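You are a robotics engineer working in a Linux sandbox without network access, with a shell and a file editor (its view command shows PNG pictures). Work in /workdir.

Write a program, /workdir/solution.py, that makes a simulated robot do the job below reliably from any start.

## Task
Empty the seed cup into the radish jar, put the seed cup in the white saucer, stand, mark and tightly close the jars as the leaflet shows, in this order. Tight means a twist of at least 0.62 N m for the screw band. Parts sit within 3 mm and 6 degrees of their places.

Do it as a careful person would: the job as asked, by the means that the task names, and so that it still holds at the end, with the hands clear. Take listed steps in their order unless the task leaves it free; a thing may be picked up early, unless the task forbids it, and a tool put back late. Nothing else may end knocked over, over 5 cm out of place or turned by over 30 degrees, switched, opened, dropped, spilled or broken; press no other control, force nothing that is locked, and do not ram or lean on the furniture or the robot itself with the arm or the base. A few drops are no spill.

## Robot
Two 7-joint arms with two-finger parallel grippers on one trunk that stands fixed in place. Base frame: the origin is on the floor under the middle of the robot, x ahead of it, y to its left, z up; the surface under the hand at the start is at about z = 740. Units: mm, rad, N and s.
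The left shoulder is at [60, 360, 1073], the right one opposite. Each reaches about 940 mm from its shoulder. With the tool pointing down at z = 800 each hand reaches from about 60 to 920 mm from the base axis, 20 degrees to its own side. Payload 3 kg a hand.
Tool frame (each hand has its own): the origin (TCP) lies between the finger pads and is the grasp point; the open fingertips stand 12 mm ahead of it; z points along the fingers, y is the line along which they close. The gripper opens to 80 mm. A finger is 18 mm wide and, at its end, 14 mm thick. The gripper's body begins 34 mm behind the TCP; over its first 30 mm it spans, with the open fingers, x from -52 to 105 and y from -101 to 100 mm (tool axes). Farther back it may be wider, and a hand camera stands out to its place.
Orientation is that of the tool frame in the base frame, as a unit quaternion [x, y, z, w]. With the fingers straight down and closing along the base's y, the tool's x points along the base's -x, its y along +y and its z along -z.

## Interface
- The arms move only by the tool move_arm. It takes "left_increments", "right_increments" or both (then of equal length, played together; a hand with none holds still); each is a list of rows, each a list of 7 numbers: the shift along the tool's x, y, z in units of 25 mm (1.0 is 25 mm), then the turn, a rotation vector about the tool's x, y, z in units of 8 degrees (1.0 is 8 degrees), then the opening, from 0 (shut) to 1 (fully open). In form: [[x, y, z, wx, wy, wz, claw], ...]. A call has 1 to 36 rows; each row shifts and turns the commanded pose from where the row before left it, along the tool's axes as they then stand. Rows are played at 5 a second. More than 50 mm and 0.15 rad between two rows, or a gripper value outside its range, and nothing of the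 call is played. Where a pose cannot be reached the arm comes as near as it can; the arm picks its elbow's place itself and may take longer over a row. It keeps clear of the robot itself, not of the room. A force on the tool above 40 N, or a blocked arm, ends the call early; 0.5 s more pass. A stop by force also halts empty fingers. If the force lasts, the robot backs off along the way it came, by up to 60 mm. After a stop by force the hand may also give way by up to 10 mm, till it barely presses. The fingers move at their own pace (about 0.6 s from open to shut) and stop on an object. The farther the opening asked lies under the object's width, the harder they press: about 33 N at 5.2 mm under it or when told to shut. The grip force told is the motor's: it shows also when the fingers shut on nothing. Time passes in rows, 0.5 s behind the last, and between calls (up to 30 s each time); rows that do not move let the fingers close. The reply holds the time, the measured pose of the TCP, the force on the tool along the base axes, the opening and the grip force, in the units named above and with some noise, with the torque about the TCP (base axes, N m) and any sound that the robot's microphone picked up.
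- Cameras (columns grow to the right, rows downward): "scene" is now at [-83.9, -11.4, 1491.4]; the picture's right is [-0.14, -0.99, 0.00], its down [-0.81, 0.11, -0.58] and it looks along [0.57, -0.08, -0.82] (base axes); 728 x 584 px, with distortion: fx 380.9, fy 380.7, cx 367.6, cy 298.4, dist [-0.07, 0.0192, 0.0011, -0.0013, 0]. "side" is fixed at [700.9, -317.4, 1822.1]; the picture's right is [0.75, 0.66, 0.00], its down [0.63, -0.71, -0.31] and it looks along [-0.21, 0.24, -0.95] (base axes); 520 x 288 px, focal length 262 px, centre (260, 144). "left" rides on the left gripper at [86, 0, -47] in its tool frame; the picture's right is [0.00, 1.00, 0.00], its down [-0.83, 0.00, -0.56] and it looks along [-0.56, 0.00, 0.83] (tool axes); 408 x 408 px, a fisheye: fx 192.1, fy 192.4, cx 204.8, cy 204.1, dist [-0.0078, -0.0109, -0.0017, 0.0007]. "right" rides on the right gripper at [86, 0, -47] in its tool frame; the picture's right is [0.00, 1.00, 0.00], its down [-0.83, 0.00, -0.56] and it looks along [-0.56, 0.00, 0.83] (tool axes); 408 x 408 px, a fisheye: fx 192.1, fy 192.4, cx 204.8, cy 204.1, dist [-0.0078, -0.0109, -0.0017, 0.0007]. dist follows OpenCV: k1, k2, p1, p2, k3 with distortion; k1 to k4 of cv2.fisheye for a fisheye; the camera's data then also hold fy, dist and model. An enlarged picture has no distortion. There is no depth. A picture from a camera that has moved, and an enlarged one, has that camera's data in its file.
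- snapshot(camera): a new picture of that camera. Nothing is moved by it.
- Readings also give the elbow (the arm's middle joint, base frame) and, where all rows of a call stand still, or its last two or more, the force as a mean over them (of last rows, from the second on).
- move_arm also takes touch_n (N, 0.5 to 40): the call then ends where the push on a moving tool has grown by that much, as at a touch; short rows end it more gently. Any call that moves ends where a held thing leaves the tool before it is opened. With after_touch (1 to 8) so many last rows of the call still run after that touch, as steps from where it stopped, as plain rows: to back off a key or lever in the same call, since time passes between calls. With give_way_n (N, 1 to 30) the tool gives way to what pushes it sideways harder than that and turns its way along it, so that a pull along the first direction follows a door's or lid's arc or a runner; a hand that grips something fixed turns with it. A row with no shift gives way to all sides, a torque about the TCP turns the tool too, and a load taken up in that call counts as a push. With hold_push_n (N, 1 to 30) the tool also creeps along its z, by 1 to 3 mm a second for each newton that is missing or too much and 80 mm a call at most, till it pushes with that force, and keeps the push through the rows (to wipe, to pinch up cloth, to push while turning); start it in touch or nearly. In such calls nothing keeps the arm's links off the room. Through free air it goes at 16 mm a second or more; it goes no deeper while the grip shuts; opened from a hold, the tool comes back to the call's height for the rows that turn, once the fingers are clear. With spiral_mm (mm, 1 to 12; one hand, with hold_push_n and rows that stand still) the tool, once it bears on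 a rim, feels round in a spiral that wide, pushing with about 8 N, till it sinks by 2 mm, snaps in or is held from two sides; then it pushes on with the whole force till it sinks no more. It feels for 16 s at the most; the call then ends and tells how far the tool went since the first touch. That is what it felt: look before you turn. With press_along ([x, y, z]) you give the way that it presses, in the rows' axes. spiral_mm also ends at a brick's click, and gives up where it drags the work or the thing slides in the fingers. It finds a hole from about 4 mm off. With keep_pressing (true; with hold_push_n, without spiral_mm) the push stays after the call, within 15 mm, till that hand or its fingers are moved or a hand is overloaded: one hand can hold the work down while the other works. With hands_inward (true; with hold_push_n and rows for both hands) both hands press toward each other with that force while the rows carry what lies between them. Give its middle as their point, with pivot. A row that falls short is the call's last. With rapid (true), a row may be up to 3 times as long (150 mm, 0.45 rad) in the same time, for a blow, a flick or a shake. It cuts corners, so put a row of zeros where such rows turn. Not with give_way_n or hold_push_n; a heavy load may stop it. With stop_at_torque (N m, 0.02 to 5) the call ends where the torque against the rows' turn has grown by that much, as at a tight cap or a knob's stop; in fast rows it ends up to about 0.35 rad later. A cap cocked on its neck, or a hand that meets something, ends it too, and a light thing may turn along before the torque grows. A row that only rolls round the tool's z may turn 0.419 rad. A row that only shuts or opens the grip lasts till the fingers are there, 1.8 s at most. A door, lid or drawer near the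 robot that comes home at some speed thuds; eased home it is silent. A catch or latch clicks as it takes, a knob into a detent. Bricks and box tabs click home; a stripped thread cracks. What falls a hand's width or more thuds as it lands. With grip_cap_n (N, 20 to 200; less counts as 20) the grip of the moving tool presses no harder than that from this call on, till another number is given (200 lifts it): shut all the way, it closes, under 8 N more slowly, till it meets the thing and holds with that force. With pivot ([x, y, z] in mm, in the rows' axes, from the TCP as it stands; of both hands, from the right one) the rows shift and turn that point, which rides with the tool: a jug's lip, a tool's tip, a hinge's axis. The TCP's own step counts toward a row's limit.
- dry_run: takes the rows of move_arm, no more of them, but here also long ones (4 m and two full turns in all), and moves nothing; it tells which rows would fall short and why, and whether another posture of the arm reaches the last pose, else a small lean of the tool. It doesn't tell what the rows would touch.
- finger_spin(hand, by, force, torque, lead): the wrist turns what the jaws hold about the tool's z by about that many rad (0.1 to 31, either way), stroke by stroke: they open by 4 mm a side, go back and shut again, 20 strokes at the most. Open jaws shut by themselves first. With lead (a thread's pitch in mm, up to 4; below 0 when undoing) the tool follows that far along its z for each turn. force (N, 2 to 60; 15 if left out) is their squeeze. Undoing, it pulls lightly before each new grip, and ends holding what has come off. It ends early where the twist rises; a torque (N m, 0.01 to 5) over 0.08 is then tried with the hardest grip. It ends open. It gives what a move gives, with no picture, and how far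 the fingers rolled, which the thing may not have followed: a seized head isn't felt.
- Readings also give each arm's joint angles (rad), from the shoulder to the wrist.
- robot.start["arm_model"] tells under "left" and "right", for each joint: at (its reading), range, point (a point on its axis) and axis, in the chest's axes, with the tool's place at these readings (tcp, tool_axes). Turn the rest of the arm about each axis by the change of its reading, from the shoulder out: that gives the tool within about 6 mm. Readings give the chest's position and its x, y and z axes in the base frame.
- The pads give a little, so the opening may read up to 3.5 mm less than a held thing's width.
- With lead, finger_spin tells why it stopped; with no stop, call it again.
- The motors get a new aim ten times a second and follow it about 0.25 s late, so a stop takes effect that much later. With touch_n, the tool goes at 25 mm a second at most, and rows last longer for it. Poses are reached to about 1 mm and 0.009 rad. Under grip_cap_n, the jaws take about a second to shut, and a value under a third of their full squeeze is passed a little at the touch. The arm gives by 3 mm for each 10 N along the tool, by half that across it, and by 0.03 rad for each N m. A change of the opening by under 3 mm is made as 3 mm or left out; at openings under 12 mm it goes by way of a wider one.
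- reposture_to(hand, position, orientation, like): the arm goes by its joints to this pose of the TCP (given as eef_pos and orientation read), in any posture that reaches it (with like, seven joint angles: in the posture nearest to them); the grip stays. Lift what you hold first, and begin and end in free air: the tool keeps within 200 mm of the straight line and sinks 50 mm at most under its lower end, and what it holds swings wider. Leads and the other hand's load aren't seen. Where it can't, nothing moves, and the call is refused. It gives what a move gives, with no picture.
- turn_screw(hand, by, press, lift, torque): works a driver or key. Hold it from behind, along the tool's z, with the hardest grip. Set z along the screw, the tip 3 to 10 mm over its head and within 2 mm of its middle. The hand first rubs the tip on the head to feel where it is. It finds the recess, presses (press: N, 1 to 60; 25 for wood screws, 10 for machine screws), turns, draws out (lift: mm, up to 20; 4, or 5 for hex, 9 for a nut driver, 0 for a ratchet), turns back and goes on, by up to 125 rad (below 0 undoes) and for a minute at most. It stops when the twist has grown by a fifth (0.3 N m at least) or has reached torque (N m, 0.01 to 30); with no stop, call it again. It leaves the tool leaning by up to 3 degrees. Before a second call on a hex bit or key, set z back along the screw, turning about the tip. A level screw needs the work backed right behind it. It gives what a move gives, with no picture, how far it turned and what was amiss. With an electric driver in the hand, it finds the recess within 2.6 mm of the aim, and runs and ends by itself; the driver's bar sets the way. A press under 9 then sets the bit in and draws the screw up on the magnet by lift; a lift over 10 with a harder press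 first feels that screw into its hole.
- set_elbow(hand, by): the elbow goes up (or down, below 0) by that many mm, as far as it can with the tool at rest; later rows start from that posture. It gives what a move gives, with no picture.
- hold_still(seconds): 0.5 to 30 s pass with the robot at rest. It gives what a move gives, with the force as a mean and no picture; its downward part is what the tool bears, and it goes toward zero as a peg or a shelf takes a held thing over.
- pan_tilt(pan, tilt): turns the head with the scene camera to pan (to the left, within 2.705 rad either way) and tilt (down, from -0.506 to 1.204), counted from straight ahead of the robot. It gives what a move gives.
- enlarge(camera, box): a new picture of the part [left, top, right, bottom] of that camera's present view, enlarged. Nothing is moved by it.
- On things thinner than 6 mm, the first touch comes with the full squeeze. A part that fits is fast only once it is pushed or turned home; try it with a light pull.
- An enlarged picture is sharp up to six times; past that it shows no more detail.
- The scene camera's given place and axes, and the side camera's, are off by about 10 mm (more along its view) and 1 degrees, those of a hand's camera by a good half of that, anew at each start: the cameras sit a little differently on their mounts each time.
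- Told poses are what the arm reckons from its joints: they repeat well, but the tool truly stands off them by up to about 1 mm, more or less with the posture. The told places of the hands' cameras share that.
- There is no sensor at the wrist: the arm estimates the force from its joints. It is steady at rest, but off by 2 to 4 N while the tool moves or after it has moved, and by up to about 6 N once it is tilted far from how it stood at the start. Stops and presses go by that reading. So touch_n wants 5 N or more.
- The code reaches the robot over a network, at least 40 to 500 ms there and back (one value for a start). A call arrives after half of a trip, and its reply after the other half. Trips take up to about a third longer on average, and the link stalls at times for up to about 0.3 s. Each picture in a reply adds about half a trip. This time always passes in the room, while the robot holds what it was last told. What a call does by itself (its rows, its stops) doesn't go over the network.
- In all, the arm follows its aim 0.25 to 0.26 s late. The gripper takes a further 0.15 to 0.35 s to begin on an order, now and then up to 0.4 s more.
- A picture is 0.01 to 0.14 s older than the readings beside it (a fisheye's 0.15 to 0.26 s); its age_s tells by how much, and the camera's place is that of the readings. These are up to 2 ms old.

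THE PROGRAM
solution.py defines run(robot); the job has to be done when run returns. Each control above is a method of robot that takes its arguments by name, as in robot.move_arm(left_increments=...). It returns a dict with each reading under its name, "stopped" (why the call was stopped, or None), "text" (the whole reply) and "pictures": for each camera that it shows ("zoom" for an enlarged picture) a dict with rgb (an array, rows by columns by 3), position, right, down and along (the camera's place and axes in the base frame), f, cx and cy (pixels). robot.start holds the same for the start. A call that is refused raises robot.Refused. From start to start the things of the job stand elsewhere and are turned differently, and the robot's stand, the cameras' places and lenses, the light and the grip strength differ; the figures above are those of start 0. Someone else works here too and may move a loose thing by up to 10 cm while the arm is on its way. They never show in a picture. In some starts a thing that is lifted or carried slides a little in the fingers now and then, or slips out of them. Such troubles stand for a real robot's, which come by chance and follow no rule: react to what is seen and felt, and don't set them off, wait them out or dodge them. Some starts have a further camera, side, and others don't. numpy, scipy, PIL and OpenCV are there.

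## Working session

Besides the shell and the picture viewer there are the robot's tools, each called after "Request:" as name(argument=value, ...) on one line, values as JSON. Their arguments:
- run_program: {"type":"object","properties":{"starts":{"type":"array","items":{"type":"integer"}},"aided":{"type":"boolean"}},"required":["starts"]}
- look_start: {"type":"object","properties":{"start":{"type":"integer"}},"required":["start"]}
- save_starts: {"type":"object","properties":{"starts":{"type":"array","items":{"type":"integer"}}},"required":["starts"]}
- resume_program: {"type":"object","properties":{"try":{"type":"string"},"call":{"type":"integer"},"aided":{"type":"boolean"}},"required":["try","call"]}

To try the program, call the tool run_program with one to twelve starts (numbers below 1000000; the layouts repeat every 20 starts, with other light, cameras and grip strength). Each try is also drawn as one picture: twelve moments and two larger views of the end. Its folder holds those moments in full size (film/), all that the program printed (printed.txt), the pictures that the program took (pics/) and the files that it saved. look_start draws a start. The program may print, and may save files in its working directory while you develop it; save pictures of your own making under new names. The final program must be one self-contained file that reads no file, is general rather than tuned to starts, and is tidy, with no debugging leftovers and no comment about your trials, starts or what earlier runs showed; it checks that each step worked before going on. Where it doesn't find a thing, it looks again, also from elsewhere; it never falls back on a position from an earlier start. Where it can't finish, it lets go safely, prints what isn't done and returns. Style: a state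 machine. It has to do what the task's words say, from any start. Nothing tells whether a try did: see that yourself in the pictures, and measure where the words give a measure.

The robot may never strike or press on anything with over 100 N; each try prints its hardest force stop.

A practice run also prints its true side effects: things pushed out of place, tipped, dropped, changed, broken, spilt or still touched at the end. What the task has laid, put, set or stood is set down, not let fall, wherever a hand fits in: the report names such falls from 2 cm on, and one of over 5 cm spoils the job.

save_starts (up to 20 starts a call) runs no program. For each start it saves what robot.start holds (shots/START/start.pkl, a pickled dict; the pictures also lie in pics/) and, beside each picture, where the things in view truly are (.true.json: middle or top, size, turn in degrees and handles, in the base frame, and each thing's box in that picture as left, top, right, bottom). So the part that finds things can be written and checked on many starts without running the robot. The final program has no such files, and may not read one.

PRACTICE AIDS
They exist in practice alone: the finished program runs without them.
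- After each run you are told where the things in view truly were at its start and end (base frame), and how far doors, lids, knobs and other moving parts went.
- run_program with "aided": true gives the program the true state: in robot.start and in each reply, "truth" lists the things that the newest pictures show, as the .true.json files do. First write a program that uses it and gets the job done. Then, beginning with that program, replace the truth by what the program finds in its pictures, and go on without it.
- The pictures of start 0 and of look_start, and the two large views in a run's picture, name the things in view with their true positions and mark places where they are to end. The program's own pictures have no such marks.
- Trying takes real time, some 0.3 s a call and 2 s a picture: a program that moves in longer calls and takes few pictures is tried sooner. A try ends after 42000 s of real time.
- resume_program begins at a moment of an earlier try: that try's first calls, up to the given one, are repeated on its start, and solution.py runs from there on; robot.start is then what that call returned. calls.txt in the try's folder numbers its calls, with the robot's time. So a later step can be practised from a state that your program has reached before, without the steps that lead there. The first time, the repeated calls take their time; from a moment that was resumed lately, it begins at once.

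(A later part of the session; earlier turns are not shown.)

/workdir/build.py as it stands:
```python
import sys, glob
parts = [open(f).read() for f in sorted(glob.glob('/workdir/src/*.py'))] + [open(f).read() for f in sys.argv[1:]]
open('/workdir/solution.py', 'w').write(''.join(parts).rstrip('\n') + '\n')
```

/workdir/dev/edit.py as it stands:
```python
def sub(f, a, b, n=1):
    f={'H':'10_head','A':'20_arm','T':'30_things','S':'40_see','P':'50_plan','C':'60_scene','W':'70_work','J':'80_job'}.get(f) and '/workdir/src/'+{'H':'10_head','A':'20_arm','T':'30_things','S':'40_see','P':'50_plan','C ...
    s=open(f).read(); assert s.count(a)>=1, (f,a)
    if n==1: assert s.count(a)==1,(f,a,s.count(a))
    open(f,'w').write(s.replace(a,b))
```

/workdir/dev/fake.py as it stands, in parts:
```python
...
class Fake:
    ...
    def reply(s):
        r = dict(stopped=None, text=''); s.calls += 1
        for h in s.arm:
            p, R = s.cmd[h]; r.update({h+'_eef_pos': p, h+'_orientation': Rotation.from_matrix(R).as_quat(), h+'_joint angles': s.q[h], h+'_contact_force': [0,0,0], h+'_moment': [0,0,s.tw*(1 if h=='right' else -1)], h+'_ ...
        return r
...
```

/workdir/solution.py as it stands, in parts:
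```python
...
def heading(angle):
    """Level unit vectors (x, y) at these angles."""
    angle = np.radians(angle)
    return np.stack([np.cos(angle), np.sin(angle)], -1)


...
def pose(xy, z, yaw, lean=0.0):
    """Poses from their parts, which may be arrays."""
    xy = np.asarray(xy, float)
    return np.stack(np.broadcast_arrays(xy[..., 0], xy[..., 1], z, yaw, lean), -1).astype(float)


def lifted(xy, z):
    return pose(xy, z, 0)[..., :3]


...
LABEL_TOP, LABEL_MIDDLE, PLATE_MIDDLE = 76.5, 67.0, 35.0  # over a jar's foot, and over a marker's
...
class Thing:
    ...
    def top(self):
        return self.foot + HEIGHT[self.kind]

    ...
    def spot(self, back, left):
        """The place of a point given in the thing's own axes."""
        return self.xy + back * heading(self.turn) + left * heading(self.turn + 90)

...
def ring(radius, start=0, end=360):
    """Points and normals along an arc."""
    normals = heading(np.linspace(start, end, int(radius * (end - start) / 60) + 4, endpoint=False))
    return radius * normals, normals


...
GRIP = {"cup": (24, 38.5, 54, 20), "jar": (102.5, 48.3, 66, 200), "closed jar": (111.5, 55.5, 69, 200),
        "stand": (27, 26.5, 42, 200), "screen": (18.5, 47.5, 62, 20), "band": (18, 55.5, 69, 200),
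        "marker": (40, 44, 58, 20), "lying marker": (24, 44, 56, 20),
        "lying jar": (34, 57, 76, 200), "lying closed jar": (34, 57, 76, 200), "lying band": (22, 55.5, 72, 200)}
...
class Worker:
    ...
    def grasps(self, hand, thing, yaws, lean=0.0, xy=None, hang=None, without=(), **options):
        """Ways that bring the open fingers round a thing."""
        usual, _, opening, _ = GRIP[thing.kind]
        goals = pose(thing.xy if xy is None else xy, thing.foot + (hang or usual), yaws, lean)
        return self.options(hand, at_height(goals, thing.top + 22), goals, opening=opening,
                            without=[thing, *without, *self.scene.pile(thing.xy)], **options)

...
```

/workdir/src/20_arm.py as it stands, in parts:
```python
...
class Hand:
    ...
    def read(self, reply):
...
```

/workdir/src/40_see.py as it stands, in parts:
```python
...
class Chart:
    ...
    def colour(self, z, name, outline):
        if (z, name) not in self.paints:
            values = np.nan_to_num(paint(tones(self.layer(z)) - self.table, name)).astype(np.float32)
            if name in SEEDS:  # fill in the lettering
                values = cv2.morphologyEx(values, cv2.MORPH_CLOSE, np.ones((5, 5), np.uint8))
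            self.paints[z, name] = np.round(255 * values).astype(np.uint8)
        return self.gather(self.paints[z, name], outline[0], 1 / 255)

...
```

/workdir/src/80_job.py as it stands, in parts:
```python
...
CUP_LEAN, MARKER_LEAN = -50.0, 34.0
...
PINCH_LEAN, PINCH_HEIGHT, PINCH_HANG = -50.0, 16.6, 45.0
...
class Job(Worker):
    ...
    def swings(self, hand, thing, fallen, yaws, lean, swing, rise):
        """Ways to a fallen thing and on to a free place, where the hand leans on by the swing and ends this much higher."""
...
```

```bash
cd /workdir && cat src/10_head.py src/20_arm.py
```

```text
"""Sprouting jars: pour the seed, then stand, mark and tightly close the three jars.

Lengths are in mm and angles in degrees, in the base frame. A pose of a hand is
(x, y, z, yaw, lean): at yaw 0 and lean 0 the fingers point down and the hand's camera
is on the robot's side; a positive lean swings the fingers away from the camera's side.
"""
import copy
from collections import Counter, namedtuple
from contextlib import suppress
from functools import partial
from itertools import islice, product

import cv2
import numpy as np
from scipy.ndimage import map_coordinates
from scipy.optimize import least_squares, minimize
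from scipy.spatial.distance import cdist
from scipy.spatial.transform import Rotation

TABLE = 740.0


class Trouble(Exception):
    """A step did not work."""


class Missing(Trouble):
    """A thing is not seen where it should be."""


class NoWay(Trouble):
    """A hand cannot get to where it should go."""


class Blocked(Trouble):
    """The fingers meet something before they are round a thing."""


def first(items):
    return next(iter(items), None)


def heading(angle):
    """Level unit vectors (x, y) at these angles."""
    angle = np.radians(angle)
    return np.stack([np.cos(angle), np.sin(angle)], -1)


def bearing(vector):
    return np.degrees(np.arctan2(vector[1], vector[0]))


def wrap(angle, period=360.0):
    return (angle + period / 2) % period - period / 2


def tool_axes(yaw, lean):
    """Rotation matrices of the tool frame."""
    yaw, lean = np.broadcast_arrays(np.radians(yaw), np.radians(lean))
    cy, sy, cl, sl = np.cos(yaw), np.sin(yaw), np.cos(lean), np.sin(lean)
    rows = [[-cy * cl, -sy, cy * sl], [-sy * cl, cy, sy * sl], [-sl, 0 * cy, -cl]]
    return np.stack([np.stack(row, -1) for row in rows], -2)


def pose(xy, z, yaw, lean=0.0):
    """Poses from their parts, which may be arrays."""
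    xy = np.asarray(xy, float)
    return np.stack(np.broadcast_arrays(xy[..., 0], xy[..., 1], z, yaw, lean), -1).astype(float)


def lifted(xy, z):
    return pose(xy, z, 0)[..., :3]


def at_height(poses, z):
    poses = np.array(poses, float)
    poses[..., 2] = z
    return poses


def subdivide(ways, step, turn):
    """Evenly spaced poses along ways (way, corner, 5), without the first corner."""
    parts = []
    for k in range(ways.shape[1] - 1):
        leg = ways[:, k + 1] - ways[:, k]
        count = max(np.linalg.norm(leg[:, :3], axis=1).max() / step,
                    np.linalg.norm(leg[:, 3:], axis=1).max() / turn, 1.0)
        share = np.linspace(0, 1, int(np.ceil(count)) + 1)[1:]
        parts.append(ways[:, k, None] + share[:, None] * leg[:, None])
    return np.concatenate(parts, 1)


# ---------------------------------------------------------------- arms and hands

# Joint angles at a hand's home. With the elbow out, the wrist is freer to lean the hand forward.
ELBOW_UP = np.array([0, -0.36, -0.09, 2.32, -0.03, 1.18, -1.11])
ELBOW_OUT = np.array([0.7, -0.48, -0.68, 2.31, -0.32, 1.23, -0.87])
WIDEST_VIEW = 62.0  # how far from a hand camera's axis a picture can be enlarged


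class Arm:
    """Kinematics of one arm, to foresee how it will follow a way."""

    def __init__(self, start, name):
        model = start["arm_model"][name]
        self.side = 1 if name == "left" else -1
        chest = np.array(start["chest axes"], float).T
        origin = np.array(start["chest position"], float)
        self.rest = np.array(model["at"], float)
        self.limits = np.array(model["range"], float)
        self.limits[3, 0] = 0.68  # keeps the elbow from straightening
        self.points = np.array(model["point"]) @ chest.T + origin
        self.axes = np.array(model["axis"]) @ chest.T
        self.axes /= np.linalg.norm(self.axes, axis=1)[:, None]
        self.tcp = chest @ model["tcp"] + origin
        self.tool = chest @ np.array(model["tool_axes"]).T
        self.skews = [np.cross(np.eye(3), axis) for axis in self.axes]

    def forward(self, joints):
        """TCP, tool axes, joint points and joint axes for rows of joint angles."""
        turn, shift = np.tile(np.eye(3), (len(joints), 1, 1)), np.zeros((len(joints), 3))
        points, axes = [], []
        for point, axis, skew, angle in zip(self.points, self.axes, self.skews, (joints - self.rest).T):
            points.append(turn @ point + shift)
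            axes.append(turn @ axis)
            angle = angle[:, None, None]
            turn = turn @ (np.eye(3) + np.sin(angle) * skew + (1 - np.cos(angle)) * (skew @ skew))
            shift = points[-1] - turn @ point
        return turn @ self.tcp + shift, turn @ self.tool, np.stack(points, 1), np.stack(axes, 1)

    def follow(self, joints, poses):
        """Follows poses (way, step, 5) by the least joint motion.

        Gives the joint angles, points along the forearm and the miss at each step.
        """
        joints = np.tile(joints, (len(poses), 1)).astype(float)
        track, links, misses = [], [], []
        for goal in poses.transpose(1, 0, 2):
            wanted = tool_axes(goal[:, 3], goal[:, 4])
            for _ in range(3):
                tcp, tool, points, axes = self.forward(joints)
                twist = np.cross(tool, wanted, axis=1).sum(2) / 2
                error = np.hstack([(goal[:, :3] - tcp) / 1000, twist])
                jac = np.concatenate([np.cross(axes, (tcp[:, None] - points) / 1000), axes], 2)
                gram = jac.transpose(0, 2, 1) @ jac + 1e-4 * np.eye(6)
                joints = joints + np.clip(jac @ np.linalg.solve(gram, error[..., None]), -0.3, 0.3)[..., 0]
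            track.append(joints)
            wrist, elbow = points[:, 5], points[:, 3]
            housing = wrist - 78 * self.side * axes[:, 5]  # the forearm joins the wrist from the side
            links.append(np.stack([wrist, *(housing + share * (elbow - housing) for share in (0, 0.2, 0.4, 0.6))], 1))
            misses.append(1000 * np.linalg.norm(error[:, :3], axis=1))
        return np.stack(track, 1), np.stack(links, 1), np.stack(misses, 1)

    def stretch(self, poses):
        """Least distance from the shoulder to the wrist at these poses (719 at full stretch)."""
        along = tool_axes(poses[..., 3], poses[..., 4])[..., 2]
        reach = poses[..., :3] - 207 * along - self.points[1]
        axial = (reach * along).sum(-1)
        return np.hypot(axial, np.sqrt((reach ** 2).sum(-1) - axial ** 2) - 88)


class Hand:
    """Moves one hand along ways of poses and keeps its readings."""

    def __init__(self, robot, name):
        self.robot, self.name = robot, name
        self.arm = Arm(robot.start, name)
        self.side = self.arm.side
        self.opening = 80.0
        self.held, self.origin = None, None  # the load, and the pose at which it was gripped
        self.hang, self.ahead = 0.0, 0.0  # how far the load's foot is under the TCP, and ahead of it
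        self.width = 0.0  # the gap on the load
        self.mount = np.zeros(6)
        self.home = pose((500, 400 * self.side), 1120, -60 * self.side)
        self.yaws = -60 * self.side + np.arange(-210.0, 211, 15)
        self.read(robot.start)
        self.aim_at, self.aim_axes = self.at, self.axes
        self.goal = pose(self.at[:2], self.at[2], bearing(self.axes[:, 1]) - 90)
        self.lens = robot.start["pictures"][name]
        self.lens_axes = np.array([self.lens[k] for k in ("right", "down", "along")]) @ self.axes
        self.lens_told = (self.lens["position"] - self.at) @ self.axes

    @property
    def lens_at(self):
        """The camera's place in the tool frame."""
        return self.lens_told + self.mount[:3] @ self.lens_axes

    def look(self, points):
        """An enlarged picture that shows these points, as far as the lens allows."""
        lens = self.lens
        seen = ((points - self.at) @ self.axes - self.lens_at) @ self.lens_axes.T
        aside = np.linalg.norm(seen[:, :2], axis=1, keepdims=True)
        angles = np.arctan2(aside, seen[:, 2:]) * seen[:, :2] / aside
        frame = np.array([angles.min(0), angles.max(0)])
        frame *= min(np.radians(WIDEST_VIEW) / np.linalg.norm(abs(frame).max(0)), 1)
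        frame = np.clip([lens["cx"], lens["cy"]] + lens["f"] * frame, 0, lens["rgb"].shape[1::-1])
        reply = self.robot.enlarge(camera=self.name, box=[int(v) for v in frame.ravel()])
        return View(reply["pictures"]["zoom"]).corrected(self.mount)

    def look_at(self, xy, z, span):
        """An enlarged picture of a level disc round a place."""
        return self.look(lifted(xy + span * heading(np.arange(0, 360, 30)), z))

    def holds(self):
        """Whether the fingers are as far apart as their load is wide."""
        return abs(self.gap - self.width) < 3

    def unload(self):
        """Gives up the load."""
        thing, self.held, self.hang, self.ahead = self.held, None, 0.0, 0.0
        return thing

    def strayed(self):
        """Whether the arm stands otherwise than if it had come straight from its home."""
        track = self.arm.follow(ELBOW_UP, subdivide(np.array([[self.home, self.goal]]), 25, 8))[0]
        return np.abs(track[0, -1] - self.joints).max() > 0.6

    def read(self, reply):
        self.at = np.array(reply[self.name + "_eef_pos"], float)
        self.axes = Rotation.from_quat(reply[self.name + "_orientation"]).as_matrix()
        self.joints = np.array(reply[self.name + "_joint angles"], float)
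        self.force = np.array(reply[self.name + "_contact_force"], float)
        self.moment = np.array(reply[self.name + "_moment"], float)
        self.gap = float(reply[self.name + "_finger_gap"])
        self.reply = reply

    def sync(self):
        """Takes the measured pose for the one that the next rows start from."""
        self.aim_at, self.aim_axes = self.at, self.axes
        yaw = self.goal[3] + wrap(bearing(self.axes[:, 1]) - 90 - self.goal[3])
        self.goal = pose(self.at[:2], self.at[2], yaw, np.degrees(np.arctan2(-self.axes[2, 0], -self.axes[2, 2])))

    def play(self, rows, **options):
        rows = [[float(v) for v in row] + [float(np.clip(self.opening / 80, 0, 1))] for row in rows]
        self.read(self.robot.move_arm(**{self.name + "_increments": rows}, **options))
        return self.reply["stopped"]

    def move(self, *corners, step=40.0, turn=8.0, **options):
        """Goes through the corners; tells why it stopped early, if it did."""
        poses = subdivide(np.array([[self.goal, *corners]], float), step, turn)[0]
        for part in np.array_split(poses, int(np.ceil(len(poses) / 36))):
            rows = []
            for place, axes in zip(part[:, :3], tool_axes(part[:, 3], part[:, 4])):
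                twist = Rotation.from_matrix(self.aim_axes.T @ axes).as_rotvec(degrees=True)
                rows.append([*(self.aim_axes.T @ (place - self.aim_at) / 25), *(twist / 8)])
                self.aim_at, self.aim_axes = place, axes
            self.goal = part[-1]
            stopped = self.play(rows, **options)
            if stopped or "out of reach" in self.reply["text"]:
                self.sync()
                return stopped or "out of reach"
        return None

    def go(self, *corners, **options):
        """Goes through the corners, where nothing should be in the way."""
        stopped = self.move(*corners, **options)
        if stopped:
            raise Trouble(f"the {self.name} hand was {stopped}")

    def reposture(self, goal, joints):
        """Goes to a pose by the joints, into the posture nearest to these angles."""
        orientation = Rotation.from_matrix(tool_axes(*goal[3:])).as_quat()
        self.read(self.robot.reposture_to(hand=self.name, position=goal[:3].tolist(), orientation=orientation.tolist(),
                                          like=joints.tolist()))
        self.sync()

    def roll(self, angle, rate=20.0, **options):
        """Turns about the fingers' axis, clockwise as seen from behind them."""
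        count = int(np.ceil(abs(angle) / rate))
        self.aim_axes = self.aim_axes @ Rotation.from_euler("z", angle, degrees=True).as_matrix()
        self.goal = self.goal - [0, 0, 0, angle, 0]
        stopped = self.play([[0, 0, 0, 0, 0, angle / count / 8]] * count, **options)
        if stopped or "hold_push_n" in options:
            self.sync()
        return stopped

    def rest(self, rows=3):
        self.play([[0] * 6] * rows)

    def jaws(self, opening, **options):
        self.opening = opening
        self.play([[0] * 6], **options)

    def trim(self, goal):
        """Goes to a pose in free air and corrects it by its measured error."""
        self.go(goal, step=20)
        for gain in (0.8, 0.5):
            wanted = tool_axes(goal[3], goal[4])
            shift = goal[:3] - self.at
            twist = Rotation.from_matrix(self.axes.T @ wanted).as_rotvec(degrees=True)
            if np.linalg.norm(shift) < 0.4 and np.linalg.norm(twist) < 0.3:
                break
            self.play([[*(gain * wanted.T @ shift / 25), *(gain * twist / 8)]])
```

```bash
cd /workdir && sed -n 175,190p src/40_see.py && echo ---- && sed -n 12,30p src/50_plan.py && echo ---- && sed -n 300,312p src/80_job.py && echo ---- && sed -n 572,600p src/80_job.py && echo ---- && grep -n "\.force\b" src/*.py dev/log.py
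```

```text
            return (self.outline(top, ring(24.5)) + self.outline(top, ring(17.9)) / 2
                    + self.colour(top, "white", ring(21)) - self.colour(top, "white", ring(32))
                    - 2 * self.colour(top, "dark", ring(13)))
        if kind == "band":
            return (self.outline(top, ring(28)) + self.outline(top, ring(19))
                    + self.colour(top, "dark", ring(13, -60, 60)) / 2 - self.colour(top, "white", ring(12)))
        if kind == "cup":
            return (self.outline(top, ring(20)) / 2 + self.colour(top, "radish", ring(18))
                    + self.colour(top - 20, "radish", ring(19, 130, 230)) / 2 - self.colour(top, "radish", ring(30, -80, 80)))
        if kind == "marker":
            face, beside = line((0, -19), (0, 19)), joined(line((0, s * 27), (0, s * 36)) for s in (1, -1))
            return (sum(self.colour(top - d, seed, face) for d in (3, 21)) + self.colour(top - 12, seed, face) / 2
                    - self.colour(top - 12, seed, beside) - self.colour(top + 8, seed, face))
        front = ring(29, 110, 250)
        label = sum(self.colour(foot + z, seed, front) for z in (55, 62, 69)) / 3
        beside = sum(self.colour(foot + z, seed, front) for z in (44, 79)) / 2
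----
FOREARM_SHAPE = np.array([60 * way / np.linalg.norm(way) for way in lattice([-1, 0, 1], [-1, 0, 1], [-1, 0]) if way.any()])


def hand_shape(opening):
    """Points on the hand, in the tool frame."""
    across = np.linspace(-102, 102, 15)
    parts = [lattice([0], across, [-34]), lattice([-52, -40], [-25, 0, 25], [-44, -63, -82]),
             lattice([68, 87, 106], [-14, 0, 14], [-32, -50, -68]), lattice([45, 70], [0], [-90])]
    parts += [lattice([-x, x], across, [z]) for x, z in ((19, -34), (23, -58), (28, -84), (32, -110))]
    parts += [lifted(radius * heading(np.arange(0, 360, 30)), z) for radius, z in ((45, -110), (45, -165), (52, -205), (52, -250))]
    parts += [lifted(90 * heading(np.arange(-96, 97, 24)), z) for z in (-120, -165)]
    for side in (1, -1):
        parts.append(lattice([-9, 0, 9], side * (opening / 2 + np.array([0, 7, 14])), [12, 0]))
        parts.append(lattice([-11, 11], side * (opening / 2 + np.array([10, 27])), [-16, -28]))
    return np.vstack(parts)


def room(points, blocks):
    """Distance of points from the blocks. Heights are known better and count threefold."""
----
            return False
        blocks = scene.blocks(scene.stand, *scene.parts) + stand.blocks()
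        spins = pose(wells[:, None], JAR_TOP - 8, np.arange(0, 360, 30))
        if hand_room(spins, hand_shape(70), blocks).min() < 12:
            return False
        blocks += [(*well, 0, 0, 0, RADIUS["jar"], BAND_HOME + HEIGHT["band"]) for well in wells]
        hang, _, opening, _ = GRIP["marker"]
        picks = np.array([pose(marker.xy, marker.foot + hang, marker.turn, MARKER_LEAN) for marker in scene.markers.values()])
        if hand_room(picks, hand_shape(opening + 16), blocks).min() < 8:
            return False
        puts = [pose(stand.slot(seed), WELL_FLOOR + hang, marker_yaw(stand) + error, MARKER_LEAN)
                for seed in SEEDS for error in (-3, 3)]
        ways = routes(hand.home, puts, height=carry_height(hang))
----
                for way, _ in self.seats(hand, xy, self.scene.ground(xy, thing), hand.yaws, lean + swing, hang=hang + rise,
                                         after=pick, without=[thing], opening=opening, height=CARRY + hang + rise):
                    yield pick[0], way

    def ways_up(self, hand, thing, fallen):
        """Ways that stand a jar up, that swing a band upright or else onto its edge, or that pinch a marker's top."""
        rounds = np.arange(-720, 721, 360)
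        if thing.kind == "marker":
            for pinch, _ in self.grasps(hand, fallen, fallen.turn + rounds, PINCH_LEAN, fallen.spot(PINCH_HANG - PLATE_MIDDLE, 0),
                                        PINCH_HEIGHT, without=[thing], margin=3.0):
                yield pinch, None
        elif thing.kind == "band":
            swing = min(fallen.tilt - 15, BAND_SWING)
            middle, then = band_middle(fallen.tilt), band_middle(fallen.tilt - swing)
            rise = then - middle - max(GRIP[fallen.kind][0] - middle, 0) * (1 - heading(swing)[0])
            turns = np.arange(0, 360, 30) if fallen.tilt == 180 else np.array([fallen.turn])
            for sense, lean in product((1, -1), (-14, 0, -28, 15, -42, 30, -57)):
                if -57 <= lean + sense * swing <= 30:
                    yaws = np.add.outer(turns + 90 - 90 * sense, rounds).ravel()
                    yield from self.swings(hand, thing, fallen, yaws, lean, sense * swing, rise)
        else:
            for lean in (15, 0):
                yield from self.swings(hand, thing, fallen, fallen.turn + 180 + rounds, lean, -90, LABEL_MIDDLE - GRIP[fallen.kind][0])

    def stand_up(self, hand, thing, fallen, pick, way):
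        """Follows one of the ways up. A marker goes straight into its slot."""
        self.take(hand, fallen, pick)
        if thing.kind == "marker":
            hand.held, hand.hang, hand.ahead, hand.origin[4] = thing, PINCH_HANG, hand.hang - 2, PINCH_LEAN + 90
----
src/20_arm.py:131:        self.force = np.array(reply[self.name + "_contact_force"], float)
dev/log.py:92:        self.say("  twist", round(r, 2), "grip", top.reply["right_finger_force"], top.reply["left_finger_force"], " ".join(f"{10 * a:.0f}/{10 * b:.0f}" for a, b in seq), "gap", min(gaps), hold.gap, "F", top.force)
```

```bash
cd /workdir && cat > /tmp/ed.py <<'EOF'
from edit import sub
sub('src/40_see.py', """                    + self.colour(top - 20, "radish", ring(19, 130, 230)) / 2 - self.colour(top, "radish", ring(30, -80, 80)))""",
"""                    + self.colour(top - 20, "radish", ring(19, 130, 230)) / 2
                    - self.colour(top, "radish", ring(30, -80, 80)))""")
sub('src/50_plan.py', """    parts += [lifted(radius * heading(np.arange(0, 360, 30)), z) for radius, z in ((45, -110), (45, -165), (52, -205), (52, -250))]""",
"""    parts += [lifted(radius * heading(np.arange(0, 360, 30)), z)
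              for radius, z in ((45, -110), (45, -165), (52, -205), (52, -250))]""")
sub('src/80_job.py', """        picks = np.array([pose(marker.xy, marker.foot + hang, marker.turn, MARKER_LEAN) for marker in scene.markers.values()])""",
"""        picks = np.array([pose(marker.xy, marker.foot + hang, marker.turn, MARKER_LEAN)
                          for marker in scene.markers.values()])""")
sub('src/80_job.py', """            for pinch, _ in self.grasps(hand, fallen, fallen.turn + rounds, PINCH_LEAN, fallen.spot(PINCH_HANG - PLATE_MIDDLE, 0),
                                        PINCH_HEIGHT, without=[thing], margin=3.0):""",
"""            top = fallen.spot(PINCH_HANG - PLATE_MIDDLE, 0)
            for pinch, _ in self.grasps(hand, fallen, fallen.turn + rounds, PINCH_LEAN, top, PINCH_HEIGHT,
                                        without=[thing], margin=3.0):""")
sub('src/80_job.py', """            for lean in (15, 0):
                yield from self.swings(hand, thing, fallen, fallen.turn + 180 + rounds, lean, -90, LABEL_MIDDLE - GRIP[fallen.kind][0])""",
"""            rise = LABEL_MIDDLE - GRIP[fallen.kind][0]
            for lean in (15, 0):
                yield from self.swings(hand, thing, fallen, fallen.turn + 180 + rounds, lean, -90, rise)""")
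sub('src/20_arm.py', """        self.force = np.array(reply[self.name + "_contact_force"], float)
""", "")
sub('dev/log.py', '"F", top.force)', '"F", top.reply[top.name + "_contact_force"])')
EOF
PYTHONPATH=/workdir/dev python3 /tmp/ed.py && python3 build.py && python3 -m pyflakes solution.py 2>&1 | head; python3 -c "import ast;ast.parse(open('solution.py').read())"; awk 'length>125' solution.py; grep -n "print(" solution.py; cp -r src bak/src_v11
```

```text
python3.13: No module named pyflakes
1391:                print(f"Trying to {state.name}: {trouble}")
1396:            print("Not done: " + "; ".join(state.name for state in self.due()))
1398:            print("Done.")
1871:        print(f"The {seed} jar's band took {twist:.2f} N m.")
1993:                print(f"Trying to let go: {trouble}")
```

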